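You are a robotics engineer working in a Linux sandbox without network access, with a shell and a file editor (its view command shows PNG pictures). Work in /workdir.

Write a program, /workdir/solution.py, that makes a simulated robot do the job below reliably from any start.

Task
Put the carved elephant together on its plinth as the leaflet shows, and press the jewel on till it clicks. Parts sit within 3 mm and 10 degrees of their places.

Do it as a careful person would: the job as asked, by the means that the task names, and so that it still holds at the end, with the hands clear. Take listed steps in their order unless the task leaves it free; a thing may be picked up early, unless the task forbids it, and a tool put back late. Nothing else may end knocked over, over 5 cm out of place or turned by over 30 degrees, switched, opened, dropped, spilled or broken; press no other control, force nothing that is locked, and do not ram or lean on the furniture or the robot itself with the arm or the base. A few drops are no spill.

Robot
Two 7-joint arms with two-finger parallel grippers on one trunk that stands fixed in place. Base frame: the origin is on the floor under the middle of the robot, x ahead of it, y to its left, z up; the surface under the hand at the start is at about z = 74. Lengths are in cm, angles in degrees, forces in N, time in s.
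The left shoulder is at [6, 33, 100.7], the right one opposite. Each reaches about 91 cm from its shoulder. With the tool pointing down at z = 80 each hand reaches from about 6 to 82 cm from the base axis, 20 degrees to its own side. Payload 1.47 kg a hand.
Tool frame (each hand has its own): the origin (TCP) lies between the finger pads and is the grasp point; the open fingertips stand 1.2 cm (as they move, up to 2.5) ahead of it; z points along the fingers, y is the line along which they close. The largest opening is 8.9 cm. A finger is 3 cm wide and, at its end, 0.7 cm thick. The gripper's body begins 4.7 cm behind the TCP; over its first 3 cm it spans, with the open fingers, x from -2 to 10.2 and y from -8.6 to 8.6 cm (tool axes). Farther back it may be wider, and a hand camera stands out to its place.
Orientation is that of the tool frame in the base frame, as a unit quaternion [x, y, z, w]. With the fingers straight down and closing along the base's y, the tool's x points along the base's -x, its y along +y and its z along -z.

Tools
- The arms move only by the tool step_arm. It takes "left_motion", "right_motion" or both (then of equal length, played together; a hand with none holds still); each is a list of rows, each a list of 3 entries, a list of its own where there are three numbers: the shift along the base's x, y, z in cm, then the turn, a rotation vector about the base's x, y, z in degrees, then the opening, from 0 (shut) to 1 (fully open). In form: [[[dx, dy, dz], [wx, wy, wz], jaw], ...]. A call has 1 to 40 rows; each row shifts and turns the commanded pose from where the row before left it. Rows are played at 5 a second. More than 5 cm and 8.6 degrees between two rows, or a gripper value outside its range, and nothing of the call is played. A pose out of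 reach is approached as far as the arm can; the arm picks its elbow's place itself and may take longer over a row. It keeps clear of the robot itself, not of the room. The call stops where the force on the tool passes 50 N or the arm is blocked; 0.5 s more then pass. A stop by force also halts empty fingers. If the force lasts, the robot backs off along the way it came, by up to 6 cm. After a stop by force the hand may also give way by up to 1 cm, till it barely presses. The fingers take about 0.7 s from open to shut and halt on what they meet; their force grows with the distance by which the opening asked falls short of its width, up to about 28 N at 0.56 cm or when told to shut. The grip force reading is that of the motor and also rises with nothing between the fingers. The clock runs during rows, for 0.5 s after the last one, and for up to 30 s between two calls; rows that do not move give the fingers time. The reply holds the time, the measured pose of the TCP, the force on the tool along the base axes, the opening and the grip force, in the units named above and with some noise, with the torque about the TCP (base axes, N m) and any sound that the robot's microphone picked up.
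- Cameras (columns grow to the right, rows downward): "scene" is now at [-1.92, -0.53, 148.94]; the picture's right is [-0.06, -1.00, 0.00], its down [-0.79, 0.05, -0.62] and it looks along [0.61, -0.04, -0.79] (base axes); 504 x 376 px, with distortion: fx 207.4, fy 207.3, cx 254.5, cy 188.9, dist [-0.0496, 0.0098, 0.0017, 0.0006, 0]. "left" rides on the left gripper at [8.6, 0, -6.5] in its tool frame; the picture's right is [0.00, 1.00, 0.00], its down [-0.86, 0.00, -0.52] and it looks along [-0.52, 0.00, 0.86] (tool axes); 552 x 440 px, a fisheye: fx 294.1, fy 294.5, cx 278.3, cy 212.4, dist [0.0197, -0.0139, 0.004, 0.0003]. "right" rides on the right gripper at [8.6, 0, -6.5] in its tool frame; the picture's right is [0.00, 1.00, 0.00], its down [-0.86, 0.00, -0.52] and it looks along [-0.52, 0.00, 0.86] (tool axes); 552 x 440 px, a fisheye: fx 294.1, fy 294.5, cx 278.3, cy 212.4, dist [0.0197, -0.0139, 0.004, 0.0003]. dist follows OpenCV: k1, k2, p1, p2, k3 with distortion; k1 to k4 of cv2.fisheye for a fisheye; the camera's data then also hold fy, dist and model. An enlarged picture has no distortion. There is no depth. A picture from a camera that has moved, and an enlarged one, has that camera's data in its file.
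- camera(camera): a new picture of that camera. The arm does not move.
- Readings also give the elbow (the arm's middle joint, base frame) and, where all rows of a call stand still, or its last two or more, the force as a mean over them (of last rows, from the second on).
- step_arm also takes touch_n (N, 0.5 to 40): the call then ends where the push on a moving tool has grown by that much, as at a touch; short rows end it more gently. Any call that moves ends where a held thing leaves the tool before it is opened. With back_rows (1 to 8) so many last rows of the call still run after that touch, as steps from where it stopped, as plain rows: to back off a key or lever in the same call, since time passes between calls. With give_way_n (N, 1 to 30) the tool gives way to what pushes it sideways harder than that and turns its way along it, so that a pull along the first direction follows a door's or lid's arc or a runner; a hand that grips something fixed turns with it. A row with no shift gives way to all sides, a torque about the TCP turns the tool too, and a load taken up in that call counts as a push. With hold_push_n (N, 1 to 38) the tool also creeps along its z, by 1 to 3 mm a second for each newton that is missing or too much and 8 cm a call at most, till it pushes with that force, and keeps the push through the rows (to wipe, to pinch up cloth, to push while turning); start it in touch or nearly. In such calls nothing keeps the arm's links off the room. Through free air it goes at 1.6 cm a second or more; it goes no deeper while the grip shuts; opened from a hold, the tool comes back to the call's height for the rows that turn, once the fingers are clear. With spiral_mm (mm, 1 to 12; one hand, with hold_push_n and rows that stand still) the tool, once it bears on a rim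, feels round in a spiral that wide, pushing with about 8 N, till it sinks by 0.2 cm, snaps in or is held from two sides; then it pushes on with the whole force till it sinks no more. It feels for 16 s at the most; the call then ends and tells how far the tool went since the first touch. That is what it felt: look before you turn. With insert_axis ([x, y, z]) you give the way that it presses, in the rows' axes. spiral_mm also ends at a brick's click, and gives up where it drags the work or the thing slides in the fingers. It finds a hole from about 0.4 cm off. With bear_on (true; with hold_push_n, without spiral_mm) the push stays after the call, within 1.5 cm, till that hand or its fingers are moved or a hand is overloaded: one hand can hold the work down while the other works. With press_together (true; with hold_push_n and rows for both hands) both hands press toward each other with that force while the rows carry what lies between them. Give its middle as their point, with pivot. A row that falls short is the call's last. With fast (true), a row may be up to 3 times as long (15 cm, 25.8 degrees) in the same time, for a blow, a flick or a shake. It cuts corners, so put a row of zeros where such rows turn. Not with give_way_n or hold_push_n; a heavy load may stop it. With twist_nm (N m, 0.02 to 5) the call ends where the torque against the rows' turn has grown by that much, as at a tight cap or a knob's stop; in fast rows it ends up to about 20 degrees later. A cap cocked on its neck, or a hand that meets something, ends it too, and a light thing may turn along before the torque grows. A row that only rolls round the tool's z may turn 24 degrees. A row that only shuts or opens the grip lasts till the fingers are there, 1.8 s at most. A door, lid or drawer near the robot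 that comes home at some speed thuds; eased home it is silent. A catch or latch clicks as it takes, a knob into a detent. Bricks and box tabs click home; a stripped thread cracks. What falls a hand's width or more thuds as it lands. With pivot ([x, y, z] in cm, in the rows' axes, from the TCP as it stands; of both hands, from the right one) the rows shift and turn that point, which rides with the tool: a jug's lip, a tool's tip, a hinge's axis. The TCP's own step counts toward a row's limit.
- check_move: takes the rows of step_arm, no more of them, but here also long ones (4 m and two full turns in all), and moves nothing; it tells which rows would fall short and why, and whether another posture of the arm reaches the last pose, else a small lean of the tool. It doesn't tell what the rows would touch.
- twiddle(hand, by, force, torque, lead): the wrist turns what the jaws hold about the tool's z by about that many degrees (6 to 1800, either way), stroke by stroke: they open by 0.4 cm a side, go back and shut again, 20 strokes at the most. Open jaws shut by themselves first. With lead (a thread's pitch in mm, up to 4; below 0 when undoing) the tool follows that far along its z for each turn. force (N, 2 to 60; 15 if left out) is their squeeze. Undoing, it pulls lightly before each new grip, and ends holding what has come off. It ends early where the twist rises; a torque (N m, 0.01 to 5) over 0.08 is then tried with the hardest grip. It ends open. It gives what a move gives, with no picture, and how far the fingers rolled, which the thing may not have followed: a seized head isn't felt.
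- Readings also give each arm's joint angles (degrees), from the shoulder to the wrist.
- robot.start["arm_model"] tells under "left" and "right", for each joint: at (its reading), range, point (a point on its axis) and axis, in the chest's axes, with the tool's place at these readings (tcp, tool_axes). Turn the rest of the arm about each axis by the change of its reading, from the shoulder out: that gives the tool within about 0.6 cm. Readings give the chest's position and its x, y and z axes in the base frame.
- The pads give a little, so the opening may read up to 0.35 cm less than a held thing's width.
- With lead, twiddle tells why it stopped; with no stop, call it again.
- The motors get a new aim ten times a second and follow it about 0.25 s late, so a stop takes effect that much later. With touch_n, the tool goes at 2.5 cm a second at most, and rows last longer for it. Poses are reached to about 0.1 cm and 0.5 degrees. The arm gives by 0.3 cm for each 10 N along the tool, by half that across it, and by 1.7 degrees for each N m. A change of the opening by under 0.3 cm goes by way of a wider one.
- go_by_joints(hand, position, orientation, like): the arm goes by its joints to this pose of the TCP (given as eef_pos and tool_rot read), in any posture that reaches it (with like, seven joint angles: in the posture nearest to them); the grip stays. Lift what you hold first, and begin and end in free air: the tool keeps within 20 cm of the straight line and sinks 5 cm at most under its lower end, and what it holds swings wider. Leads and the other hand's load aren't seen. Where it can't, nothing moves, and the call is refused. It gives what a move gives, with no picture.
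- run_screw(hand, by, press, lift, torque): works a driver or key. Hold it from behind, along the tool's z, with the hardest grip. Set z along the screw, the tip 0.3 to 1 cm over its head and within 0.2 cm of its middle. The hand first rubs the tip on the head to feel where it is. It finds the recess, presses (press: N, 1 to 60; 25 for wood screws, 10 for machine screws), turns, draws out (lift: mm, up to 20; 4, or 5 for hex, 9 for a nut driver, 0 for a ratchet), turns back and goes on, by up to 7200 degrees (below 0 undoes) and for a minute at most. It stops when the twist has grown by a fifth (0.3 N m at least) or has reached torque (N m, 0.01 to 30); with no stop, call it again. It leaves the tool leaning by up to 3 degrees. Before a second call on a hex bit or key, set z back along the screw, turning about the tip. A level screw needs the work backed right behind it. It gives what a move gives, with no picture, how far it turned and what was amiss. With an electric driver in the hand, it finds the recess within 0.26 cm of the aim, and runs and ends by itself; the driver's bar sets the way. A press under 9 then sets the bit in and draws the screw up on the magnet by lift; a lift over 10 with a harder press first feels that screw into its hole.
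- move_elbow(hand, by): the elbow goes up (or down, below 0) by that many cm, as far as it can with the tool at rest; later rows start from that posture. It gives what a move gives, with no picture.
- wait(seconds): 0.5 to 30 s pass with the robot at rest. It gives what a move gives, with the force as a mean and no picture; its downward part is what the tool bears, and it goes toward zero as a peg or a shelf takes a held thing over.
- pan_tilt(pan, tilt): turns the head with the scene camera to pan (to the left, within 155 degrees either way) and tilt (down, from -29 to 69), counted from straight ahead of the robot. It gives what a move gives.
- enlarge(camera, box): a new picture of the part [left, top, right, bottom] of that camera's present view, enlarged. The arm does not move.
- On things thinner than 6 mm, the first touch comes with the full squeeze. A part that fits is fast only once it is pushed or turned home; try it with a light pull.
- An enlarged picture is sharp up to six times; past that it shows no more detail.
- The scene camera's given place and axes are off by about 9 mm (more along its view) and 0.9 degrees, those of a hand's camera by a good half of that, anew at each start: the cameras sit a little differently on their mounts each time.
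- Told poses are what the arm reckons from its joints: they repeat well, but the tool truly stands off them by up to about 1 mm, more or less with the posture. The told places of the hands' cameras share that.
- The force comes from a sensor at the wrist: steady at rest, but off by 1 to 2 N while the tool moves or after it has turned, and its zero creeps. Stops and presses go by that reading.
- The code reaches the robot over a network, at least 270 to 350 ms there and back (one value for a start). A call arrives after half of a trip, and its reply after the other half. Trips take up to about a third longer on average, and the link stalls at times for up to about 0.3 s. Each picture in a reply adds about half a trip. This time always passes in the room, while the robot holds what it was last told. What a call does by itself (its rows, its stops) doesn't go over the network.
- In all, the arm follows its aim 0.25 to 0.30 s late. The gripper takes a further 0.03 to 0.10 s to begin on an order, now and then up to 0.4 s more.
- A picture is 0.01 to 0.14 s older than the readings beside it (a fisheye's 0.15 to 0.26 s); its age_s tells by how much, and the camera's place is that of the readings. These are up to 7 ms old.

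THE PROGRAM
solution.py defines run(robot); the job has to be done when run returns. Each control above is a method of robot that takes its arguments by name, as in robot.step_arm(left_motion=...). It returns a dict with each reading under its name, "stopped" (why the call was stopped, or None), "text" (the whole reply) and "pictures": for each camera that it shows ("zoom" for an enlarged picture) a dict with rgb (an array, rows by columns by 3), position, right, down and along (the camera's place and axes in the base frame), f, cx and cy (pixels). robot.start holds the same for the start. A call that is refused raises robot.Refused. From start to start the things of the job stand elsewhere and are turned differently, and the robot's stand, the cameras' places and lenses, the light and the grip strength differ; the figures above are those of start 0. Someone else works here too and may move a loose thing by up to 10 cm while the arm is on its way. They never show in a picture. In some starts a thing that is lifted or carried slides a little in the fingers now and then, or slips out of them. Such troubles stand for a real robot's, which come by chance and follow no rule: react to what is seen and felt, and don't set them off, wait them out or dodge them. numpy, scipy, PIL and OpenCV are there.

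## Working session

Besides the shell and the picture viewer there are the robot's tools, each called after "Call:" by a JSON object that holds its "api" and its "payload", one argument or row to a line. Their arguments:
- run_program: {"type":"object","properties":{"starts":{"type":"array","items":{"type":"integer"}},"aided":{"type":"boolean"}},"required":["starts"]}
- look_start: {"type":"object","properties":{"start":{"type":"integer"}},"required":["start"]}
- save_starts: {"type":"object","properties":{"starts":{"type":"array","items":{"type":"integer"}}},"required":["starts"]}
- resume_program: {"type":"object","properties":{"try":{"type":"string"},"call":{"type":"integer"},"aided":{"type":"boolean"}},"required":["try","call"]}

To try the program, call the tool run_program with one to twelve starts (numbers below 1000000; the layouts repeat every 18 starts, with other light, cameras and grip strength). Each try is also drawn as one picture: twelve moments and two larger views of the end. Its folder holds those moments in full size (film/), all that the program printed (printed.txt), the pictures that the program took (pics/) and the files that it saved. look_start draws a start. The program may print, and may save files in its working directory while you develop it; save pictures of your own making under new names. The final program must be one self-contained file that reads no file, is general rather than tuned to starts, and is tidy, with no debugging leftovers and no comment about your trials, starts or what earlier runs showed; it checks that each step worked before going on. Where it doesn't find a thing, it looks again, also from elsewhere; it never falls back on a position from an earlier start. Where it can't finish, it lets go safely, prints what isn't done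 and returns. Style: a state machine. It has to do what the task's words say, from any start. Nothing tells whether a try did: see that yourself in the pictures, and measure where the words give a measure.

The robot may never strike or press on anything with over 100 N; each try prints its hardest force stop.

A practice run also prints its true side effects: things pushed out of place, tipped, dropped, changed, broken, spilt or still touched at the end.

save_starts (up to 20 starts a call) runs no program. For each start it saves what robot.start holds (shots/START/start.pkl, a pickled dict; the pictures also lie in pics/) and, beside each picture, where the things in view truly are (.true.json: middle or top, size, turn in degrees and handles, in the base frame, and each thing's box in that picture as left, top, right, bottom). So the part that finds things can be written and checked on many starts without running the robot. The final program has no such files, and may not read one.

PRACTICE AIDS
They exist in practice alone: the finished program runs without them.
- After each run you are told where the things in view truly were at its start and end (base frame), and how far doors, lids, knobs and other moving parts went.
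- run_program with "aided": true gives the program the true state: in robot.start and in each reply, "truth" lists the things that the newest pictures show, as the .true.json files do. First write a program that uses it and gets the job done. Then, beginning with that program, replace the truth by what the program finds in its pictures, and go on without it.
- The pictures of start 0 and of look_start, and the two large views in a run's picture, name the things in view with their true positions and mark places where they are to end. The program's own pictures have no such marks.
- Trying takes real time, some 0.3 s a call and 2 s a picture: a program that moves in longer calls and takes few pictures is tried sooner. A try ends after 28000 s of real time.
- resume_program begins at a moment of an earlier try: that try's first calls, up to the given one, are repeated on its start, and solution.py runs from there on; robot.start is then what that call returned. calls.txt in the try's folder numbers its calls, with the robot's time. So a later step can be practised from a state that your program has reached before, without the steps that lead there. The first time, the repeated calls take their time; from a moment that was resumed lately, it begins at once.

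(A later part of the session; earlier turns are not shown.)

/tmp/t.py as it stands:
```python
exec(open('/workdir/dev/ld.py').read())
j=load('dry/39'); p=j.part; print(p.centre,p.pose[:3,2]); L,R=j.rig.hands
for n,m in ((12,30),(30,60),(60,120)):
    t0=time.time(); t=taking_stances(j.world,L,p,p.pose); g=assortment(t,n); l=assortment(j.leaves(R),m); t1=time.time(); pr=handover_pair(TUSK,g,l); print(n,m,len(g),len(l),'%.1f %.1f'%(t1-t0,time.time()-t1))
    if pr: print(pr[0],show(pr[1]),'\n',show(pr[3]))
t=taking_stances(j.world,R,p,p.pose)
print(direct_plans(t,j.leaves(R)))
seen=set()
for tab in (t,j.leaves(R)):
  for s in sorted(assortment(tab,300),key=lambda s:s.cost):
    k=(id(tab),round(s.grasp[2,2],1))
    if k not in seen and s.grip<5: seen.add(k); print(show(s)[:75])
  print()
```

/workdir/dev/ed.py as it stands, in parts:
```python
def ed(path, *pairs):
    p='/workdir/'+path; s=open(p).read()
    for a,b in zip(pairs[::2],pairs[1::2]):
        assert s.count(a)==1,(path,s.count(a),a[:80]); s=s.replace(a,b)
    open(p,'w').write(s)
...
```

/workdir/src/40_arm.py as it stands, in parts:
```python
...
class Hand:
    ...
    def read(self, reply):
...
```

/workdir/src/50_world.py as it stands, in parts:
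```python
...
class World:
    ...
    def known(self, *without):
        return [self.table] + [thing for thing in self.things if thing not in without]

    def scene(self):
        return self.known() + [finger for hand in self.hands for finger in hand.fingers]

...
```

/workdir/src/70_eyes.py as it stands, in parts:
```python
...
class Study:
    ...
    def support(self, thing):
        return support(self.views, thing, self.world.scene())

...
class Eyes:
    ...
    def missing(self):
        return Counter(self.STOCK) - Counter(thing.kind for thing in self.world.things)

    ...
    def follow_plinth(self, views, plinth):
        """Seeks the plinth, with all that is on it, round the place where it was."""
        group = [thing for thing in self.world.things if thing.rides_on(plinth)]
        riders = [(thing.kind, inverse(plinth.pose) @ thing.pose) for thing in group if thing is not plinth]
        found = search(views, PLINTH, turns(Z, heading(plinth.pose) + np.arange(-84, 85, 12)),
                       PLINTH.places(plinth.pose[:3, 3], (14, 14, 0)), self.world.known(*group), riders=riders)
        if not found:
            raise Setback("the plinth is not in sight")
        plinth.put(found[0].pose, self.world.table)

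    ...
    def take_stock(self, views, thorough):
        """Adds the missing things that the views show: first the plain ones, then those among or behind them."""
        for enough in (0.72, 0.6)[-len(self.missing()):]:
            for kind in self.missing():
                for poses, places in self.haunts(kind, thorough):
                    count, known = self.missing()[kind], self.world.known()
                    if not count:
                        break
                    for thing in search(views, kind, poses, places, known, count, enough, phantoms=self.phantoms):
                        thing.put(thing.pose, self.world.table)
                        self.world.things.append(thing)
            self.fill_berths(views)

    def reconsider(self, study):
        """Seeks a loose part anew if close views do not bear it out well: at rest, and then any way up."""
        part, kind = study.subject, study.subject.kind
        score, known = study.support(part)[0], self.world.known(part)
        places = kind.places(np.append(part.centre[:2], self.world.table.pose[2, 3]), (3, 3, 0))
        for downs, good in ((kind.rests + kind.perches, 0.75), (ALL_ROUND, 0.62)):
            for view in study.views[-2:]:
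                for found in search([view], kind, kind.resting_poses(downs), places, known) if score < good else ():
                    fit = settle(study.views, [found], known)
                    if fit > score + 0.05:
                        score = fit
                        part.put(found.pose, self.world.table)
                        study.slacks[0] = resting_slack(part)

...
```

```bash
cd /workdir && cat src/80_job.py
```

```text
# ----------------------------------------------------------- state machine

class State(Enum):
    SURVEY = auto()       # find the table and what is on it
    CALIBRATE = auto()    # find how the cameras sit
    CHOOSE = auto()       # take up the leaflet's next step, or first clear away a part that it would hem in
    LOCATE = auto()       # look closely at the part
    PLAN = auto()         # choose hand and grasp
    APPROACH = auto()     # hover over the part and see that it is still there
    DRAG = auto()         # slide a part that is hard to get at to open table
    PICK = auto()
    ROUTE = auto()        # see how the part is held and whether that will do for its seat
    HAND_OVER = auto()
    SET_DOWN = auto()     # lay the part where it can be gripped better
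    CARRY = auto()
    ALIGN = auto()
    INSERT = auto()
    PRESS = auto()        # the jewel, till it clicks
    VERIFY = auto()       # see that the part is home before letting go
    RELEASE = auto()
    INSPECT = auto()      # see that parts have stayed in their seats
    MEND = auto()         # take hold again of a part that has not
    SEEK = auto()         # look over the table for whatever has moved or is missing
    RECOVER = auto()
    GIVE_UP = auto()
    DONE = auto()


@dataclass(eq=False)
class Step:
    """One seat on the elephant, and the part that is in it."""
    name: str
    kind: Kind
    carrier: "Step"
    local: np.ndarray
    part: Thing = None
    stance: Stance = None
    checked: bool = True
    setbacks: int = 0
    passes: int = 0

    @property
    def seat(self):
        return (self.carrier.part.pose if self.carrier.part else self.carrier.seat) @ self.local

    @property
    def outlet(self):
        return self.seat[:3, 2] * (self.kind.depth + 0.9)

    def nearest_seat(self, part):
        """The seat, turned as the part's symmetry allows to be most like the part's pose."""
        local, period = inverse(self.seat) @ part.pose, self.kind.period
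        yaw = heading(swing(local[:3, 2], Z) @ local)
        return self.seat @ turn(Z, yaw if period == ROUND else period * round(yaw / period))

    def slack(self, looseness):
        play = looseness * np.array([0.03, 0.03, 0.03, 0.7, 0.7, 0.01 if self.kind.period == ROUND else 1.2])
        return Slack(self.part, play, inverse(self.carrier.part.pose) @ self.nearest_seat(self.part))

    def error(self, part):
        """How far a part is beside its seat, above it, and turned from it."""
        six = twist(inverse(self.nearest_seat(part)) @ part.pose)
        return length(six[:2]), six[2], length(six[3:])


def leaflet_steps(plinth, shoulder):
    """The steps in the leaflet's order; the legs farthest from a shoulder go in first."""
    mirror = np.diag([1, -1, 1, 1])
    base = Step("plinth", PLINTH, None, np.eye(4), plinth)
    holes = sorted(LEG_HOLES, key=lambda hole: -length(apply(plinth.pose, hole) - shoulder))
    legs = [Step(f"leg {k + 1}", LEG, base, shift(*hole + PLINTH_TOP * Z)) for k, hole in enumerate(holes)]
    body = Step("body", BODY, base, shift(0, 0, PLINTH_TOP + LEG_TOP))
    saddle = Step("saddle", SADDLE, body, shift(0, 0, BACK_TOP))
    head = Step("head", HEAD, body, shift(*NECK))
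    cup = Step("cup", CUP, body, shift(0, 0, BACK_TOP + SADDLE_TOP))
    return [base, *legs, body, saddle, head,
            Step("left tusk", TUSK, head, TUSK_SOCKET),
            Step("right tusk", TUSK, head, mirror @ TUSK_SOCKET @ mirror),
            Step("left ear", EAR, head, shift(*EAR_SLOT)),
            Step("right ear", EAR, head, mirror @ shift(*EAR_SLOT) @ mirror @ turn(Z, 180)),
            Step("tail", TAIL, body, shift(*RUMP)),
            cup, Step("jewel", JEWEL, cup, shift(0, 0, CUP_TOP))]


# How a part may have shifted between the pads, and in its seat.
SLIDES = sorted(grid((0, -1, 1), [0], (0, 1, -1), [0], range(-60, 61, 20), [0]),
                key=lambda six: length(six / (1, 1, 1, 1, 20, 1)))
DROOPS = grid([0], [0], [0], (0, 5, -5), (0, 5, -5), [0])


def held_slack(part, looseness):
    """A held part can slide and swivel between the pads."""
    deviations = looseness * np.array([0.3, 0.1, 0.3, 2.5, 6, 2.5])
    return Slack(part, deviations, frame=inverse(part.local) @ shift(0, 0, 1.5))


def has_slid(part, grasp):
    """Whether a part is held otherwise than was planned."""
    slide = twist(part.local @ grasp)
    return length(slide[:3]) > 0.5 or length(slide[3:]) > 8


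class Job:
    PATIENCE = 12

    def __init__(self, robot):
        self.rig = Rig(robot)
        self.world, self.eyes = self.rig.world, Eyes(self.rig)
        self.steps, self.step = [], Step("survey", TABLE, None, np.eye(4))
        self.part = self.hand = self.study = self.stance = self.grasp = self.meeting = self.pull = None
        self.exits, self.stances, self.troubles, self.accessible = [], {}, Counter(), set()
        self.state = State.SURVEY

    def run(self):
        while self.state is not State.DONE:
            try:
                self.state = getattr(self, self.state.name.lower())()
            except Setback as setback:
                print(f"{self.step.name}: {setback}")
                self.step.setbacks += 1
                self.troubles[self.part] += 1
                self.state = State.RECOVER if self.step.setbacks < self.PATIENCE else State.GIVE_UP

    # What the states share.

    def built(self):
        return [step.part for step in self.steps if step.part]

    def waiting(self):
        return [step for step in self.steps if not step.part]

    def loose(self, kind):
        """The parts of a kind that lie about, in the order in which they are tried."""
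        return sorted((thing for thing in self.world.of(kind) if thing not in self.built()),
                      key=lambda thing: (self.troubles[thing], thing is not self.part, thing.centre[0]))

    def wanted(self):
        """The kind of part that is needed next, if none is at hand."""
        return next((step.kind for step in self.waiting()[:1] if not self.loose(step.kind)), None)

    def is_due(self):
        return self.step is self.waiting()[0]

    def world_at(self, step):
        """The world with the elephant built up to a step."""
        earlier = itertools.takewhile(lambda other: other is not step, self.steps)
        coming = [Thing(other.kind, other.seat) for other in earlier if not other.part]
        return replace(self.world, things=self.world.things + coming)

    def effort(self, world, part, pose):
        """The cost of the easiest way to pick a part up."""
        return min(least_cost(taking_stances(world, hand, part, pose)) for hand in self.rig.hands)

    def hemmed_in(self):
        """The steps and their parts that will be hard to get at once the legs are in, or when they are due."""
        later, used = [step for step in self.waiting() if step.kind is not LEG], self.loose(LEG)
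        for step in later:
            stage = later[0] if self.step.kind is LEG else step
            for part in self.loose(step.kind):
                if (part, stage) not in self.accessible and self.troubles[part] < 3 and stage is not self.step:
                    world = self.world_at(stage)
                    world.things = world.known(*used)[1:]
                    near = length(part.centre - self.steps[0].part.centre) < 24
                    effort = self.effort(world, part, part.pose) if near else 0
                    if effort < 5:
                        self.accessible.add((part, stage))
                    elif effort > min(self.effort(self.world, part, part.pose) + 2, 9):
                        yield step, part
            used += self.loose(step.kind)

    def free_hands(self):
        return [hand for hand in self.rig.hands if not hand.load]

    def doubt_the_work(self):
        for step in self.steps[1:]:
            step.checked = not step.part

    def built_slacks(self):
        """The plinth may have been nudged, and every joint has a little play."""
        return [resting_slack(self.steps[0].part, 0.4, 3)] + [step.slack(1) for step in self.steps[1:] if step.part]

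    def study_load(self, looseness):
        part = self.part
        return Study(self.eyes, part, [held_slack(part, looseness)], part.centre, part.shape.radius + 2)

    def study_seat(self, radius, helper=None):
        """Sees how the part in the fingers stands to its seat.  It takes a helper's view to tell a slide."""
        part, carrier = self.part, self.step.carrier.part
        point = (self.step.seat[:3, 3] + part.centre) / 2
        study = Study(self.eyes, part, [held_slack(part, 1 if helper else 0.15)] + self.built_slacks(), point,
                      radius + 0.5 * part.shape.radius, carrier)
        study.pursue(self.cameras(), helper, 0.05, 0.1 * radius + 0.2)
        if helper:
            study.cast_about(SLIDES)
        if study.refutes(carrier):
            self.doubt_the_work()
            raise Setback(f"the {carrier.kind.name} is not where it was")
        if study.refutes(part) and (helper or study.support(part)[0] < 0.3):
            raise Setback("the part is not clearly seen in the fingers")

    def withdraw(self):
        while self.exits:
            hand, pose = self.exits[-1]
            if not hand.other.load:
                self.rig.park(hand.other)
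            self.exits.pop()
            self.rig.glide(hand, pose, first=0.2)

    def cameras(self):
        return [self.eyes.head] + [hand.camera for hand in self.rig.hands]

    def seat_stances(self, hand, grasps):
        step = self.step
        return Stances(self.world_at(step), hand, self.part, grasps, step.seat @ step.kind.spins, step.outlet)

    def leaves(self, hand):
        if hand not in self.stances:
            self.stances[hand] = self.seat_stances(hand, grasps_of(self.part.kind))
        return self.stances[hand]

    def may_have_toppled(self):
        return self.step.setbacks > 0 and self.part.kind.stands

    def best_handover(self, giver, givings):
        """The best way to pass the part on to its seat, or None.  To be turned over, it may go there and back."""
        if not givings or not self.part.kind.passable:
            return None
        takings = assortment(self.leaves(giver.other), 30, self.may_have_toppled())
        if self.may_have_toppled():
            takings += relay_stances(giver.other, self.part, assortment(self.leaves(giver), 30, varied=True))
        return handover_pair(self.part.kind, givings, takings)

    def detour(self):
        """What it costs to set the part down and take it anew; this grows with each setback."""
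        return 5.5 + 2 * self.step.setbacks + min(12, *(least_cost(self.leaves(hand)) for hand in self.rig.hands))

    def best_take(self, takes):
        """The stance that begins the best way to the seat: straight, by the other hand or by way of the table."""
        plans = []
        for hand in takes:
            if self.is_due() and all(cost > 4.5 for cost, _ in plans):
                plans += direct_plans(takes[hand], self.leaves(hand))
        if all(cost > 7 for cost, _ in plans):
            detour = self.detour() + 1.5
            for hand in takes:
                givings = assortment(takes[hand], 12, self.may_have_toppled())
                plans += [(take.cost + detour, take) for take in givings]
                pair = self.is_due() and self.best_handover(hand, givings)
                plans += [(pair[0] + 1, pair[1])] if pair else []
        if not plans:
            raise Setback("neither hand can get at the part")
        return min(plans, key=by_score)[1]

    def best_drag(self, effort):
        """A stance and a shift that make a part much easier to pick up than it is, or None."""
        part, world, options = self.part, self.world_at(self.step), []
        if effort > 5.5:
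            ways = sorted(dragging_stances(self.world, part), key=lambda way: way[0].cost - 0.3 * length(way[1]))
            options = [(self.effort(world, part, shifted(part.pose, move)) + 0.4 * stance.cost, stance, move)
                       for stance, move in ways[:12]]
        return min([option for option in options if option[0] < effort - 1], key=by_score, default=())[1:]

    def hands_by_nearness(self, point):
        return sorted(self.rig.hands, key=lambda hand: (bool(hand.load), length(hand.arm.shoulder - point)))

    def hover(self, hand, pose, posture):
        postures, change = hand.arm.follow(pose[None], posture)
        if np.isinf(change[0]):
            raise Setback("the place is out of reach")
        self.rig.park(hand.other)
        self.rig.travel(hand, postures[0])

    def reach_in(self, hand, goal, ease=0.05):
        """Takes the open fingers round the part, feeling for anything in their way and easing off from it."""
        if length(apply(inverse(goal), hand.tool.pose[:3, 3]) + Stances.BACK_OFF * Z) > 1.5:
            raise Setback("the part is not where it was")
        self.exits = [(hand, hand.tool.pose)]
        self.rig.sweep(hand, goal @ shift(0, 0, -4.5))
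        if self.rig.glide(hand, goal, last=0.08, touch_n=3.5)["stopped"]:
            if length(hand.tool.pose[:3, 3] - goal[:3, 3]) > 0.4:
                raise Setback("the fingers met something on their way to the part")
            self.rig.glide(hand, hand.tool.pose @ shift(0, 0, -ease))

    def take_hold(self, hand):
        """Closes the fingers as planned.  A grip that fails is less trusted from then on."""
        try:
            self.rig.seize(hand, self.part, self.stance.width)
        except Setback:
            grasps = grasps_of(self.part.kind)
            grasps.costs[grasps.grips == self.stance.grip] += 1.2
            raise

    def leave(self, hand):
        """Opens the fingers and draws them back."""
        away = hand.tool.pose @ shift(0, 0, -Stances.BACK_OFF)
        self.exits = [(hand, away)]
        self.rig.let_go(hand)
        self.rig.sweep(hand, away, first=0.3)
        self.exits = []

    def lay(self, stance, rest):
        """Lowers the load till it touches the table, and leaves it there."""
        hand, above = stance.hand, shifted(stance.tool, (2 + Stances.LIFT) * Z)
        self.hover(hand, above, stance.posture)
        self.exits = [(hand, above)]
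        self.rig.glide(hand, shifted(stance.tool, -0.4 * Z), last=0.05, touch_n=3)
        self.rig.glide(hand, shifted(hand.tool.pose, 0.1 * Z))
        hand.unload().put(rest, self.world.table)
        self.leave(hand)

    def start_anew(self):
        self.step.setbacks += 1
        return State.CHOOSE if self.step.setbacks < self.PATIENCE else State.GIVE_UP

    def in_line(self, offset):
        """The tool's pose that holds the part in line with its seat, at an offset."""
        return shifted(self.step.nearest_seat(self.part), offset) @ inverse(self.part.local)

    # The states.

    def survey(self):
        for hand in self.rig.hands:
            self.rig.follow(hand, [REST_POSTURE])
        views = self.eyes.find_table(pan=(-5, -12, 2)[self.step.setbacks % 3])
        self.eyes.take_stock(views, thorough=False)
        if self.eyes.missing():
            self.eyes.take_stock(views, thorough=True)
        if not self.world.of(PLINTH):
            raise Setback("the plinth is not in sight")
        return State.CALIBRATE

    def calibrate(self):
        self.eyes.calibrate()
        plinth = self.world.of(PLINTH)[0]
        if plinth.pose[:2, 0] @ plinth.centre[:2] > 0:  # facing the robot, the elephant has its tusks within reach
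            plinth.local = plinth.local @ turn(Z, 180)
        self.steps = leaflet_steps(plinth, self.rig.hands[0].arm.shoulder)
        for step in self.waiting():
            self.eyes.scout(self.rig.hands, step.kind, plinth.centre)
        return State.CHOOSE

    def choose(self):
        if not self.waiting():
            print("The elephant is together and the jewel has clicked.")
            return State.DONE
        if self.hand and self.hand.load:
            return State.ROUTE
        self.step, self.stances = self.waiting()[0], {}
        if self.wanted():
            raise Setback("the part is not in sight")
        self.part = self.loose(self.step.kind)[0]
        self.step, self.part = next(self.hemmed_in(), (self.step, self.part))
        return State.LOCATE

    def locate(self):
        part = self.part
        slacks = [resting_slack(thing) for thing in (part, part.parent) if thing is not self.world.table]
        self.study = Study(self.eyes, part, slacks, part.centre, part.shape.radius + 2)
        self.study.pursue(self.cameras(), self.hands_by_nearness(part.centre)[0], 0.16, 0.8)
        self.eyes.reconsider(self.study)
        if self.study.support(part)[0] < 0.5:
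            part.put(part.pose)
            raise Setback("the part is not where it was")
        self.eyes.ground(self.study)
        return State.PLAN

    def plan(self):
        hands = self.hands_by_nearness(self.part.centre)
        takes = {hand: taking_stances(self.world, hand, self.part, self.part.pose) for hand in hands}
        self.stance, self.pull = self.best_drag(min(map(least_cost, takes.values()))) or (self.best_take(takes), None)
        self.hand, self.grasp = self.stance.hand, inverse(self.part.pose) @ self.stance.tool
        return State.APPROACH

    def approach(self):
        hand, part, study = self.hand, self.part, self.study
        self.rig.set_fingers(hand, self.stance.opening if self.pull is None else 0)
        self.hover(hand, self.stance.tool @ shift(0, 0, -Stances.BACK_OFF), self.stance.posture)
        earlier = len(study.views)
        for camera in (hand.camera, self.eyes.head):
            if len(study.views) == earlier:
                study.look(camera)
        study.fit(0.5)
        score, share = support(study.views[earlier:], part, self.world.scene())
        if share > 0 and score < 0.45:
            part.put(part.pose)
            raise Setback("the part is not where it was")
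        return State.PICK if self.pull is None else State.DRAG

    def drag(self):
        hand, part, goal = self.hand, self.part, self.part.pose @ self.grasp
        hand.mishaps.append(goal)
        self.reach_in(hand, shifted(goal, 0.4 * Z))
        self.rig.glide(hand, shifted(goal, -0.2 * Z), 0.05, 0.05, touch_n=2)
        start = hand.tool.pose
        self.rig.glide(hand, shifted(start, self.pull), 0.25, 0.25, hold_push_n=4, insert_axis=[0, 0, -1])
        moved, self.exits = (hand.tool.pose - start)[:3, 3], []
        self.rig.sweep(hand, shifted(hand.tool.pose, Stances.LIFT * Z), first=0.2)
        if moved[2] < -0.4:
            part.put(part.pose)
            raise Setback("the fingers slid off the part")
        part.put(shifted(part.pose, moved * (1, 1, 0)), self.world.table)
        return self.start_anew()

    def pick(self):
        hand, part, goal = self.hand, self.part, self.part.pose @ self.grasp
        ease = 0.05 + max(0, fingertip(self.stance.width) - fingertip(hand.opening))
        if part.centre[2] < self.world.table.pose[2, 3] + THIN:  # round a thin part the fingers go down till they touch
            sinkings = np.arange(0, 0.61, 0.03)
            grippers = carried(np.array([shifted(goal, -d * Z) for d in sinkings]), gripper_balls([hand.opening])[0])
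            possible = self.world.clearance(grippers, [part], feeling=True) > -0.15
            goal = shifted(goal, -sinkings[possible].max(initial=0) * Z)
        hand.mishaps.append(goal)
        self.reach_in(hand, goal, ease)
        hand.mishaps.pop()
        self.take_hold(hand)
        above = shifted(hand.tool.pose, (2 + Stances.LIFT) * Z)
        self.exits = [(hand, above)]
        self.rig.sweep(hand, above, first=0.2)
        self.exits = []
        return State.ROUTE

    def route(self):
        hand, part = self.hand, self.part
        glance = self.study_load(0.15).pursue([hand.camera, self.eyes.head], None, 0, 0.3)
        if glance.support(part)[0] < 0.65 or self.step.setbacks > 1:
            self.study_load(1).pursue(self.cameras(), hand.other, 0.09, 0.7).cast_about(SLIDES)
        if not self.is_due():
            return State.SET_DOWN
        table = self.seat_stances(hand, present_grasp(hand))
        hand.tries += 1
        if len(cheapest([table])) and table.stance(0).cost < 19 - 3 * hand.tries:
            self.stance = table.stance(0)
            return State.CARRY
        if self.step.setbacks > 1:
            hand.mishaps += list(table.poses @ inverse(part.local))
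        held = Stance(hand, part.pose, inverse(part.local), hand.width, hand.posture)
        pair = self.best_handover(hand, [held])
        if not pair or pair[0] > self.detour() or hand.tries > 3 or self.step.passes > 2 + 2 * self.step.setbacks:
            return State.SET_DOWN
        self.grasp, self.stance = pair[2:]
        self.meeting = meeting(self.world, hand, self.grasp)
        return State.HAND_OVER if self.meeting else State.SET_DOWN

    def hand_over(self):
        giver, taker, part = self.hand, self.hand.other, self.part
        self.rig.park(taker)
        self.rig.set_fingers(taker, self.stance.opening)
        for hand, posture in zip((giver, taker), self.meeting):
            self.rig.travel(hand, posture)
        planned = part.local
        study = self.study_load(1).pursue(self.cameras(), None, 0, 0.6)
        if study.refutes(part) or has_slid(part, inverse(planned)):
            raise Setback("the part has shifted in the fingers")
        self.reach_in(taker, part.pose @ self.grasp)
        self.take_hold(taker)
        self.hand, giver.load = taker, None
        self.step.passes += 1
        self.leave(giver)
        return State.ROUTE

    def set_down(self):
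        options, world = [], self.world_at(self.step)
        fitter = min(self.hands_by_nearness(self.part.centre), key=lambda hand: least_cost(self.leaves(hand)))
        side = 0.15 * self.hand.arm.shoulder[1] + 0.25 * fitter.arm.shoulder[1]
        for stance, rest in itertools.islice(resting_stances(world, self.hand, side), 24):
            costs = [30]
            for hand in self.rig.hands:
                takes = taking_stances(world, hand, self.part, rest)
                costs += [cost for cost, _ in direct_plans(takes, self.leaves(hand))]
                if self.part.kind.passable:
                    costs.append(least_cost(takes) + least_cost(self.leaves(hand.other)) + 3.5)
            options.append((stance.cost + min(costs), stance, rest))
            if min(options, key=by_score)[0] < 7 + 0.5 * len(options):
                break
        choice = min(options, key=by_score)[1:] if options else next(leaning_stances(world, self.hand, side), None)
        if not choice:
            raise Setback("there is no place to set the part down")
        self.lay(*choice)
        return self.start_anew()

    def carry(self):
        hand, step = self.hand, self.step
        self.hover(hand, shifted(self.stance.tool, step.outlet + Stances.LIFT * Z), self.stance.posture)
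        self.study_seat(6)
        if has_slid(self.part, self.stance.grasp):
            raise Setback("the part has shifted in the fingers")
        self.exits = [(hand, hand.tool.pose)]
        goal = self.in_line(step.outlet)
        self.rig.sweep(hand, goal, last=0.3, touch_n=4)
        self.exits.append((hand, goal))
        return State.ALIGN

    def align(self):
        hand, step = self.hand, self.step
        for _ in range(4):
            self.study_seat(3, hand.other)
            if has_slid(self.part, self.stance.grasp):
                raise Setback("the part has shifted in the fingers")
            aside, _, turned = step.error(self.part)
            if aside < 0.2 and turned < 2.5:
                return State.INSERT
            self.rig.sweep(hand, self.in_line(step.outlet), last=0.3)
        raise Setback("the part does not come into line with its seat")

    def insert(self):
        hand, step = self.hand, self.step
        axis = step.seat[:3, 2]
        self.rig.clicked = False
        self.rig.glide(hand, self.in_line((step.kind.depth + 0.25) * axis), 0.2, 0.2)
        self.rig.glide(hand, self.in_line(-0.08 * axis), 0.08, 0.08, touch_n=4)
        proud = step.error(self.part)[1]
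        if step.kind is JEWEL and proud < 0.6:
            return State.PRESS
        if proud < 0.25:
            return State.VERIFY
        if step.kind is CUP:
            self.part.local = self.part.local @ turn(Z, PETAL)
            raise Setback("its square hole is not in line with the peg; turning it on by a petal")
        raise Setback(f"the part stopped {proud:.1f} cm short of its seat")

    def press(self):
        self.rig.set_fingers(self.hand, 0)
        for force in (8, 15, 22, 30):
            if not self.rig.clicked:
                self.rig.glide(self.hand, shifted(self.hand.tool.pose, -0.04 * force * Z), 0.04, 0.04, touch_n=force)
                self.rig.glide(self.hand, self.in_line(0.03 * Z), 0.1, 0.1)
        if not self.rig.clicked:
            raise Setback("the jewel did not click")
        return State.RELEASE

    def verify(self):
        self.study_seat(3)
        aside, proud, turned = self.step.error(self.part)
        if aside > 0.25 or proud > 0.25 or turned > 7:
            raise Setback("the part is not seen in its seat")
        return State.RELEASE

    def release(self):
        hand, step = self.hand, self.step
        self.rig.park(hand.other)
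        step.stance = replace(self.stance, grasp=inverse(self.part.local))
        step.part, step.checked = hand.unload(step.carrier.part), False
        self.leave(hand)
        if not self.waiting():
            self.doubt_the_work()
        return State.INSPECT

    def inspect(self):
        step = next((step for step in reversed(self.steps) if not step.checked), None)
        if step is None:
            return State.SEEK
        part, step.checked = step.part, True
        slacks = [step.slack(6)] + [slack for slack in self.built_slacks() if slack.thing is not part]
        study = Study(self.eyes, part, slacks, part.centre, part.shape.radius + 2.5, step.carrier.part)
        helper = self.hand.other if self.hand.load else self.hand
        for cameras, tolerance in (([helper.camera, self.eyes.head], 0.12), ([], 0)):
            part.local = slacks[0].rest
            study.pursue(cameras, helper, tolerance, 0.6).cast_about(DROOPS, 0.2)
            aside, proud, turned = step.error(part)
            if not study.refutes(part) and np.hypot(aside, proud) < 0.25 and turned < 9.5:
                return State.INSPECT
        print(f"{step.name}: it is not in its seat")
        step.setbacks += 1
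        if study.refutes(part):
            for other in self.steps[::-1]:
                if other.part and other.part.rides_on(part):
                    other.part.put(other.part.pose)
                    other.part, other.checked = None, True
        elif not self.hand.load:
            self.step, self.part, self.stances = step, part, {}
            return State.MEND
        return State.INSPECT

    def mend(self):
        step = self.step
        self.hand, self.stance, step.checked = step.stance.hand, step.stance, False
        tool = self.part.pose @ self.stance.grasp
        gripper = carried(tool, gripper_balls([self.stance.opening]))
        if step.setbacks >= self.PATIENCE or self.world.clearance(gripper, [self.part])[0] < 0:
            raise Setback("it cannot be set right")
        self.rig.set_fingers(self.hand, self.stance.opening)
        self.hover(self.hand, tool @ shift(0, 0, -Stances.BACK_OFF), self.stance.posture)
        self.reach_in(self.hand, tool)
        self.rig.seize(self.hand, self.part, self.stance.width)
        step.part = None
        self.exits = [(self.hand, shifted(tool, step.outlet + up * Z)) for up in (Stances.LIFT, 0)]
        self.rig.glide(self.hand, self.in_line(-0.15 * step.seat[:3, 2]), 0.08, 0.08, touch_n=6)
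        return State.PRESS if step.kind is JEWEL else State.VERIFY

    def seek(self):
        self.rig.park(*self.free_hands())
        if not all(step.checked for step in self.steps):
            self.rig.park(self.hand)
        views = self.eyes.tiles(self.world.table)
        changed = self.eyes.review(views)
        if changed or self.wanted():
            self.eyes.take_stock(views, thorough=True)
        if self.wanted():
            self.eyes.scout(self.free_hands(), self.wanted(), (self.part or self.steps[0].part).centre)
        return State.CHOOSE if all(step.checked for step in self.steps) else State.INSPECT

    def recover(self):
        self.withdraw()
        return State.SEEK if self.steps else State.SURVEY

    def give_up(self):
        with suppress(Setback):
            self.withdraw()
        with suppress(Setback, StopIteration):
            if self.hand and self.hand.load:
                ways = (stances(self.world, self.hand, 0) for stances in (resting_stances, leaning_stances))
                self.lay(*next(itertools.chain(*ways)))
        with suppress(Setback):
            if self.world.table:
                self.rig.park(*self.free_hands())
        undone = [step.name for step in self.steps if not (step.part and step.checked)]
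        print("Not done:", ", ".join(undone) if self.steps else "everything")
        return State.DONE


def run(robot):
    Job(robot).run()
```

```bash
cd /workdir && cat src/25_kinds.py; grep -n "def known" -A8 src/50_world.py; grep -n "def scene" -A6 src/50_world.py; cat dev/x_drop.py
```

```text
class Grip(NamedTuple):
    """Where the pads may touch a part.  The more ticklish, the more it matters that this is well inside their edges."""
    middle: tuple
    closing: np.ndarray
    width: float
    cost: float = 0.0
    ticklish: float = 1.0


@dataclass(eq=False)
class Kind:
    """A sort of thing.

    rests: its directions that may point down when it lies about.
    period: the least turn about its z that makes no difference.
    depth: how far it slides onto its carrier.
    passable: whether it has room for both hands at once.
    perches: like its rests, but so unsteady that only a fall leaves it so.
    """
    name: str
    shape: Shape
    rests: tuple = (-Z,)
    period: int = 360
    grips: tuple = ()
    depth: float = 0.0
    passable: bool = True
    perches: tuple = ()

    @property
    def stands(self):
        """Whether it usually stands the right way up."""
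        return self.rests[0] @ Z < 0

    @property
    def step(self):
        """The spacing of the places at which it is sought."""
        return min(0.25 + 0.07 * self.shape.radius, 1.5)

    @cached_property
    def spins(self):
        return np.array([turn(Z, angle) for angle in range(0, 360, self.period)])

    def resting(self, down, yaw=0):
        """The pose in which it rests on a level surface, with its middle over the origin."""
        pose = turn(Z, yaw) @ swing(down, -Z)
        return shift(*-apply(pose, self.shape.centre)[:2], -apply(pose, self.shape.points)[:, 2].min()) @ pose

    def resting_poses(self, rests):
        step = 12 if self.shape.radius > 6 else 15
        return [self.resting(down, yaw) for down in rests
                for yaw in range(0, self.period if abs(unit(down)[2]) == 1 else 360, step)]

    def places(self, middle, half):
        return middle + grid(*[np.arange(-h, h + 1e-6, self.step) for h in half])


def fan(middle, angles, width, cost):
    """Grips whose closing direction is turned from y about z by each of the angles."""
    return [Grip(middle, apply(turn(Z, angle), Y), width, cost) for angle in angles]


ROUND = 15
ALL_ROUND = [apply(turn(Z, 137.5 * k), np.array([np.sqrt(1 - z * z), 0, z]))
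             for k, z in enumerate(np.linspace(-0.98, 0.98, 60))]
PLINTH = Kind("plinth", plinth_shape(), period=180)
LEG = Kind("leg", leg_shape(), (-Z, X), ROUND, depth=1.0,
           grips=[Grip((0, 0, 4.3), Y, 2.5), Grip((0, 0, 0.5), Y, 2.4, 1), Grip((0, 0, 2.25), Z, 6.5, 4)])
BODY = Kind("body", body_shape(), (-Z, Y, -Y), depth=0.9, perches=(Z + 0.5 * X, Z - 0.5 * X),
            grips=[Grip((0.3, 0, 2.2), Y, 5.8), Grip((0, 0, 3.95), Z, 7.9, 1.5),
                   *[Grip((x, 0, BACK_TOP / 2), Z, BACK_TOP, 1.5) for x in (-1.8, 1.8)]])
SADDLE = Kind("saddle", saddle_shape(), (-Z, Z, X), 180, depth=2.3, perches=(Y, Y + 0.87 * Z),
              grips=[Grip((0, 0, -2.1), Y, 6.8), Grip((0, 0, 0.2), X, 4.6, 0.5), Grip((0, 0, 1.0), Y, 2.8, 1)])
HEAD = Kind("head", head_shape(), (-Z, Y, -Y, -X, Z - 0.25 * X), depth=1.6,
            grips=[Grip((0, 0, 2.4), Y, 4.5), Grip((0, 0, 2.2), Z, 4.4, 0.5), Grip((-0.9, 0, 2.2), Z, 4.4, 0.8),
                   *fan((0, 0, 2.4), (-45, 45), 4.5, 2.2)])
TUSK = Kind("tusk", tusk_shape(), (X,), ROUND, depth=1.1,
            grips=[*[Grip((0, 0, z), Y, width, cost, 0.4) for z, width, cost in
                     ((1.0, 0.85, 0), (1.45, 0.85, 0), (1.85, 0.8, 0.5), (2.3, 0.75, 1.5), (0.1, 0.86, 1))],
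                   Grip((0, 0, 1.44), Z, 5.28, 0.5, 3)])
EAR = Kind("ear", ear_shape(), (X, -X), depth=1.0,
           perches=tuple(apply(turn(X, angle), Y) for angle in (-12, 17, 54, 84, 105, 222)),
           grips=[Grip((0, 1.7, 0.8), X, 0.55), Grip((0, 2.5, -2.0), X, 0.55, 1.5),
                  Grip((0, 2.0, -1.1), Z, 5.2, 1.5, 0.6)])
TAIL = Kind("tail", tail_shape(), (Y, -Y, 0.15 * Z - X), depth=1.0, perches=(Z, 0.5 * Z - X, X - 0.8 * Z),
            grips=[Grip((0, 0, 0.65), Y, 1.1, 0, 0.8), Grip((-2.05, 0, -2.6), X, 0.92, 0.3, 1.5),
                   Grip((-0.1, 0, 0), Z, 1.97, 0.5, 0.8), Grip((0.18, 0, -0.04), Z + 0.36 * X, 2.0, 1),
                   Grip((-0.48, 0, -0.03), Z - 0.55 * X, 2.3, 1, 1.2),
                   Grip((-0.73, 0, -0.15), X - 0.8 * Z, 2.4, 1, 1.2), Grip((-0.82, 0, -1.47), X + 1.7 * Z, 5.5, 3, 3),
                   *[Grip((-2.03, 0, -2.9), closing, 0.82, 1.2, 3) for closing in (Y, X + Y, X - Y)]])
CUP = Kind("cup", cup_shape(), (-Z, Z + 0.5 * X, X), 90, depth=1.0,
           grips=[*fan((0, 0, 1.5), (15, 45, 75), 4.1, 0), Grip((0, 0, 2.7), Y, 0.6, 2)])
JEWEL = Kind("jewel", jewel_shape(), (-Z, X - 0.2 * Z, X + 0.25 * Z), ROUND, depth=0.95, passable=False,
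             grips=[Grip((0, 0, 1.4), Y, 2.3)])
EAR_HOLDER = Kind("ear holder", ear_holder_shape())
TUSK_REST = Kind("tusk rest", tusk_rest_shape())
LEG_HOLDER = Kind("leg holder", leg_holder_shape(), period=180)
LEAFLET = Kind("leaflet", leaflet_shape())
TABLE = Kind("table", table_shape())
FINGER = Kind("finger", finger_shape())

# What a holder holds, in which poses, and with how much play.
BERTHS = {
    EAR_HOLDER: (EAR, [shift(x, -1.60, HOLDER_TOP + 0.03) @ turn(X, -3) for x in (0, 6.60)], (0.06, 2)),
    TUSK_REST: (TUSK, [shift(-1.48, y, 1.77) @ turn(Y, 89) for y in (2.48, -2.48)], (0.05, 0.06, 0.3, 1, 1.5, 0.01)),
}


25:    def known(self, *without):
26-        return [self.table] + [thing for thing in self.things if thing not in without]
27-
28-    def scene(self):
29-        return self.known() + [finger for hand in self.hands for finger in hand.fingers]
30-
31-    def of(self, kind):
32-        return [thing for thing in self.things if thing.kind is kind]
33-
28:    def scene(self):
29-        return self.known() + [finger for hand in self.hands for finger in hand.fingers]
30-
31-    def of(self, kind):
32-        return [thing for thing in self.things if thing.kind is kind]
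33-
34-    def clearance(self, moving, without=(), reach=FAR, feeling=False):

_route = Job.route; _dropped = set()
DROPS = {'body': (55, 75), 'saddle': (60, 110), 'head': (55, 110), 'left ear': (0, 90), 'cup': (85, 120), 'jewel': (50, 90), 'right tusk': (0, 180), 'leg 4': (40, 90)}
def _route2(job):
    name, hand, part, w = job.step.name, job.hand, job.part, job.world
    if name not in DROPS or name in _dropped or not job.is_due(): return _route(job)
    _dropped.add(name); rng = np.random.default_rng(int(abs(part.centre[0]) * 1000))
    tools = slanted_tools(range(0, 360, 30), range(-75, 76, 25), range(-75, 76, 25))
    tilts = np.array([angle_between((t @ part.local)[:3, 2], Z) for t in tools]); lo, hi = DROPS[name]
    tools = tools[(tilts >= min(lo, tilts.max() - 10)) & (tilts <= hi)]
    if name == 'body': tools = tools[np.abs((tools @ part.local)[:, 2, 1]) > .8]
    tools = shifted(tools, np.outer(1.6 - lowest(carried(tools, np.vstack([hand.tool_balls(), gripper_balls([8.8])[0]]))), Z))
    for spot in itertools.islice(open_spots(w, hand, 0.5 * hand.arm.shoulder[1]), 6):
        for rows in np.array_split(rng.permutation(len(tools)), max(1, len(tools) // 12)):
            T = Stances(w, hand, part, present_grasp(hand), shifted(tools[rows], spot) @ part.local, 2 * Z)
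            if len(cheapest([T])) and T.stance(0).cost < 4:
                s = T.stance(0); job.hover(hand, shifted(s.tool, 7 * Z), s.posture); job.rig.glide(hand, s.tool, touch_n=4)
                log('!! TEST DROP', name, 'tilt %.0f from %.1f' % (angle_between(part.pose[:3, 2], Z), part.bottom - 74))
                hand.unload(); job.rig.set_fingers(hand, min(8.8, hand.width + 3)); job.rig.glide(hand, shifted(hand.tool.pose @ shift(0, 0, -6), 3 * Z))
                job.exits = []; raise Setback('dropped for test')
    log('!! NO DROP', name); return _route(job)
Job.route = _route2
```

```bash
cd /workdir && export OMP_NUM_THREADS=1 OPENBLAS_NUM_THREADS=1 && cat > v/e.py <<'E'
exec(open('/workdir/dev/ed.py').read())
ed('src/50_world.py','''    def scene(self):
        return self.known() + [''','''    def scene(self, *without):
        return self.known(*without) + [''')
ed('src/70_eyes.py','count, known = self.missing()[kind], self.world.known()','count, known = self.missing()[kind], self.world.scene()',
 'score, known = study.support(part)[0], self.world.known(part)','score, known = study.support(part)[0], self.world.scene(part)',
 'self.world.known(*group), riders','self.world.scene(*group), riders')
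ed('src/25_kinds.py','''Z - 0.25 * X), depth=1.6,
''','''Z - 0.25 * X), depth=1.6, perches=(-X - 0.6 * Z, 0.64 * Z - X),
''')
E
python3 v/e.py; awk 'length>120 {print FILENAME":"FNR}' src/*.py; ./mk.sh -; timeout 550 python3 v/t.py stock 123:right 127:head 121:left
```

```text
src/50_world.py:334
123 [('tusk', array([ 97.17, -47.23,  74.54]), array([1.  , 0.  , 0.02]), array([0.71, 1.  ]))] 4s
127 [] 45s
121 [('ear', array([ 53.22, -18.5 ,  76.45]), array([0.  , 0.96, 0.3 ]), array([0.9, 1. ]))] 11s
```

```bash
cd /workdir && cat dev/tumble.py; cat dev/hook.py; cat bang.sh lf.sh
```

```text
"""tumble.py RUN_startS kind:rest:yaw[:dx:dy] ...  dry run of one step with the part lying in a rest pose"""
exec(open('/workdir/dev/dry.py').read().split("def dry(")[0])
Job.PATIENCE=6
def tumble(run,spec):
    global _LOG,print
    name,rest,yaw,*off=spec.split(':'); off=[float(o) for o in off]+[0]*(3-len(off))
    T=open('/workdir/runs/%s/log.txt'%run).read(); step={'leg':'leg 4','tusk':'right tusk','ear':'right ear'}.get(name,name)
    cs=re.findall(r'^ *(\d+) +\S+ CHOOSE [^\n]*\n *\d+ +\S+ LOCATE %s '%step,T,re.M)
    for c in cs:
        job=load('%s/s%04d_CHOOSE'%(run,int(c)))
        if job.waiting()[0].name==step: break
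    st=job.waiting()[0]; part=job.loose(st.kind)[0]; w=job.world; R=st.kind.resting(st.kind.rests[int(rest)],float(yaw))
    spots=sorted(apply(w.table.pose,grid(np.arange(-26,10,2),np.arange(-38,39,2),[0])),key=lambda s:length(s-part.centre-off))
    spot=next(s for s in spots if w.clearance(np.insert(apply(R,part.shape.skin)+s+.7*Z,3,0,axis=1)[None],[part])[0]>.6)
    part.put(shift(*spot)@R,w.table); st.setbacks=1
    _LOG=open('/workdir/v/tumble_%s.txt'%(run[9:]+'_'+spec.replace(':','_')),'w'); r=Dry(job); r.notes=[]; job.rig.robot=_Robot(r); t0=time.time(); _D['calls']=0
    print=lambda *a:(log('!!',*a),r.notes.append(' '.join(a)[:60]))
    job.inspect=lambda:State.DONE
    job.run(); T=open(_LOG.name).read()
    seq=''.join({'PICK':'P','HAND_OVER':'H','SET_DOWN':'S','DRAG':'D','RELEASE':'!','GIVE_UP':'x'}[s] for s in re.findall(r' (PICK|HAND_OVER|SET_DOWN|DRAG|RELEASE|GIVE_UP) ',T))
    builtins.print(run[4:],spec,spot[:2].round(),seq,'cpu %.0f'%(time.time()-t0),' '.join('%s%s/%s'%m for m in re.findall(r'stance (\w)\w+ cost (\S+) tilt (\d+)',T)[:8]),dict(Counter(n for n in r.notes if 'Not done' not in n)) or '',flush=True)
    return job
if 'tumble.py' in sys.argv[0]:
    for spec in sys.argv[2:]: tumble(sys.argv[1],spec)


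# ===================== development hook =====================
import builtins, pickle, time, os, glob, io, traceback, types
cv2.setNumThreads(1)
np.set_printoptions(suppress=True, precision=2, linewidth=220)
_LOG = open('log.txt', 'w'); _D = dict(calls=0, clock=0.0, pic=0, truth={}, job=None, t0=time.time())
def log(*a): builtins.print('%4d %6.1f' % (_D['calls'], _D['clock']), *a, file=_LOG, flush=True)
def print(*a):
    log('!!', *a)
    if a[0].startswith(('Not', 'The', 'CRASH')): builtins.print(' '.join(map(str, a))[:90])
class _Robot:
    def __init__(s, r): s._r = r; s.start = r.start; s.Refused = r.Refused
    def __getattr__(s, name):
        def call(**kw):
            try: r = getattr(s._r, name)(**kw)
            except s._r.Refused as e: log('REFUSED', name, e); raise
            _D['calls'] += 1; _D['clock'] = r.get('clock', _D['clock'])
            if r.get('truth'): _D['truth'] = r['truth']
            h = kw.get('hand') or next((k[:-7] for k in kw if k.endswith('_motion')), None)
            if h:
                heard = [l for l in r['text'].split('\n') if any(w in l for w in ('sound', 'heard', 'click', 'thud'))]
                extra = 'dq %.0f' % np.abs(np.subtract(kw['like'], r[h + '_joint angles'])).max() if 'like' in kw else 'rows %d %s' % (len(kw[h + '_motion']), {k: v for k, v in kw.items() if not k.endswith('_motion')} or '')
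                log('   ', name[:4], h[0], np.array(r[h + '_eef_pos']), 'F', r[h + '_contact_force'], 'w', r[h + '_width'], 'q', np.round(r[h + '_joint angles']).astype(int), extra, (r['stopped'] or '')[:150], *heard)
            return r
        return call
def _draw(view, things, scene, size=330):
    sc = size / view.size[1]; im = cv2.resize((255 * (view.rgb[..., ::-1] / 255) ** .7).astype(np.uint8), None, fx=sc, fy=sc, interpolation=cv2.INTER_AREA)
    for k, t in enumerate(things):
        for p in (view.outline(t, scene, 5 / sc).pixels + .5) * sc: im[int(p[1]), int(p[0])] = (0, 255, 0) if k == 0 else (255, 255, 0)
    cv2.putText(im, '%s %.2f/%.2f' % (view.camera.name, *view.support(things[0], scene)), (3, 12), 0, .42, (0, 255, 255), 1)
    return im
def _sheet(views, things, tag, size=330):
    if not views: return
    job = _D['job']; sc = job.world.scene(); ims = [_draw(v, things + [f for h in job.rig.hands for f in h.fingers], sc, size) for v in views]
    rows = [np.hstack(ims[k:k + 4]) for k in range(0, len(ims), 4)]; w = max(r.shape[1] for r in rows)
    cv2.imwrite('d%04d_%s.jpg' % (_D['calls'], tag), np.vstack([np.pad(r, ((0, 0), (0, w - r.shape[1]), (0, 0))) for r in rows]), [1, 92])
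def _true(t):
    c = [x for x in _D['truth'] or [] if x['name'].endswith(t.kind.name)]
    if not c: return ''
    x = min(c, key=lambda x: length(t.centre - x['centre'])); return 'true-est %s yaw %s/%.0f tilt %s' % (x['centre'] - t.centre, x.get('yaw'), heading(t.pose), x.get('tilt'))
_fit = Study.fit
def _fit2(s, reach):
    before = s.subject.pose; r = _fit(s, reach); job = _D['job']
    log('  fit', s.subject.kind.name, [v.camera.name[0] for v in s.views], 'moved', twist(inverse(before) @ s.subject.pose), 'doubt %.3f' % s.doubt(), 'sup', np.array(s.support(s.subject)),
        *(['ref', np.array(s.support(s.reference)), 'err', np.array(next((t for t in job.steps if t.part is s.subject), job.step).error(s.subject))] if s.reference else []), _true(s.subject))
    _sheet(s.views, [s.subject] + [t for t in s.things if t is not s.subject], job.state.name.lower() + '_' + s.subject.kind.name); return r
Study.fit = _fit2
_stock = Eyes.take_stock
def _stock2(s, views, *a, **k):
    old = list(s.world.things); r = _stock(s, views, *a, **k)
    log('  stock', ', '.join('%s %.2f %s' % (t.kind.name, support(views, t, s.world.scene())[0], t.centre[:2].round()) for t in s.world.things if t not in old), 'MISSING', [k.name for k in s.missing().elements()])
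    _sheet(views, s.world.known(), 'stock', 376); return r
Eyes.take_stock = _stock2
_cal = Eyes.calibrate
def _cal2(s):
    views = _cal(s); w = s.world; _sheet(views[6:], w.of(PLINTH) + w.known(), 'cal')
    log('  cal table', twist(w.table.pose) - [*TABLE_HALF, 0, 0, 0], 'leaflet', twist(w.of(LEAFLET)[0].pose), 'plinth', twist(w.of(PLINTH)[0].pose), _true(w.of(PLINTH)[0]))
    for c in [s.head] + [h.camera for h in w.hands]: log('  lens', c.name, twist(inverse(c.mount) @ c.lens.local), [twist(v.wobble.local)[:3].round(2).tolist() for v in views[6:] if v.camera is c])
Eyes.calibrate = _cal2
def _named(): return {k: v for k, v in globals().items() if isinstance(v, (type, Kind, Shape, types.FunctionType)) and getattr(v, '__module__', None) == __name__}
class _P(pickle.Pickler):
    def persistent_id(s, o):
        if isinstance(o, _Robot): return 'robot'
        if isinstance(o, State): return 'State.' + o.name
        return s.ids.get(id(o))
class _U(pickle.Unpickler):
    def persistent_load(s, n): return s.robot if n == 'robot' else eval(n)
def _save(job):
    if job.state.name in ('PICK', 'APPROACH', 'DRAG', 'DONE'): return
    keep = job.study, job.stances; job.stances = {}
    if job.state.name not in ('PLAN',): job.study = None
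    else:
        for v in job.study.views: v.__dict__.pop('colours', None)
    with open('s%04d_%s.pkl' % (_D['calls'], job.state.name), 'wb') as f:
        p = _P(f); N = _named(); p.ids = {id(v): k for k, v in N.items()}; p.ids.update({id(v.shape): k + '.shape' for k, v in N.items() if isinstance(v, Kind)}); p.dump(job)
    job.study, job.stances = keep
def _load(path, robot):
    u = _U(open(path, 'rb')); u.robot = robot; job = u.load()
    for h in job.rig.hands: h.__dict__.setdefault('trail', []); h.__dict__.setdefault('tries', 0); h.__dict__.setdefault('mishaps', [])
    for st in job.steps: st.__dict__.setdefault('passes', 0)
    for h in job.rig.hands: h.arm.__dict__.setdefault('refused', [])
    job.eyes.__dict__.setdefault('phantoms', []); job.__dict__.setdefault('troubles', Counter()); job.__dict__.setdefault('accessible', set())
    return job
def _wrap(name):
    f = getattr(Job, name)
    def g(job):
        _D['job'] = job; _save(job); t = time.process_time(); log(name.upper(), job.step.name, '(real %.0f cpu %.0f)' % (time.time() - _D['t0'], t))
        if STOP and (job.step.name, name.upper()) == STOP: return State.DONE
        r = f(job)
        if name in ('plan', 'route') and job.stance: s = job.stance; log('  stance', s.hand.name, 'cost %.1f tilt %.0f' % (s.cost, angle_between(s.tool[:3, 2], -Z)), 'tip', apply(s.grasp, [0, 0, fingertip(s.width)]), 'dir', s.grasp[:3, 2], 'q', np.round(s.posture if s.posture is not None else 0))
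        return r
    setattr(Job, name, g)
for _s in State:
    if _s is not State.DONE: _wrap(_s.name.lower())
def run(robot):
    robot = _Robot(robot)
    try:
        if RESUME: _D['calls'] = int(os.path.basename(RESUME)[1:5]); _load('/workdir/' + RESUME, robot).run()
        else: Job(robot).run()
    except Exception as e: log(traceback.format_exc()); print("CRASH", repr(e))
    log('END real %.0f cpu %.0f' % (time.time() - _D['t0'], time.process_time()))
#!/bin/bash
for d in /workdir/runs/$1_start*; do echo "== ${d##*start} $(grep END $d/log.txt | sed 's/.*END//')"; grep '!!' $d/log.txt | sed -E 's/^ *([0-9]+) +[0-9.]+ !!/\1/; s/Not done: ([^,]*).*/ND \1/' | cut -c1-130 | uniq -c -f1 | sed -E 's/^ +1 //; s/^ +([0-9]+) /\1x /'; done
#!/bin/bash
# lf.sh RUN from to : everything, compacted
awk -v a=${2:-0} -v b=${3:-99999} '$1>=a && $1<=b' /workdir/runs/$1/log.txt | grep -v "go_b" | sed -E 's/ +/ /g; s/\[ /[/g; s/ \]/]/g; s/^ ([0-9]+) [0-9.]+/\1/; s/'"'"'//g; s/, /,/g; s/ q \[[^]]*\] rows/ r/; s/stopped in row.*asked/TOUCH/; s/\b0\.([0-9])/.\1/g; s/\(real.*//; s/ F \[[^]]*\] w/ w/; s/ doubt / d/; s/ yaw .*//; s/ q \[.*//' | cut -c1-${W:-190}
```

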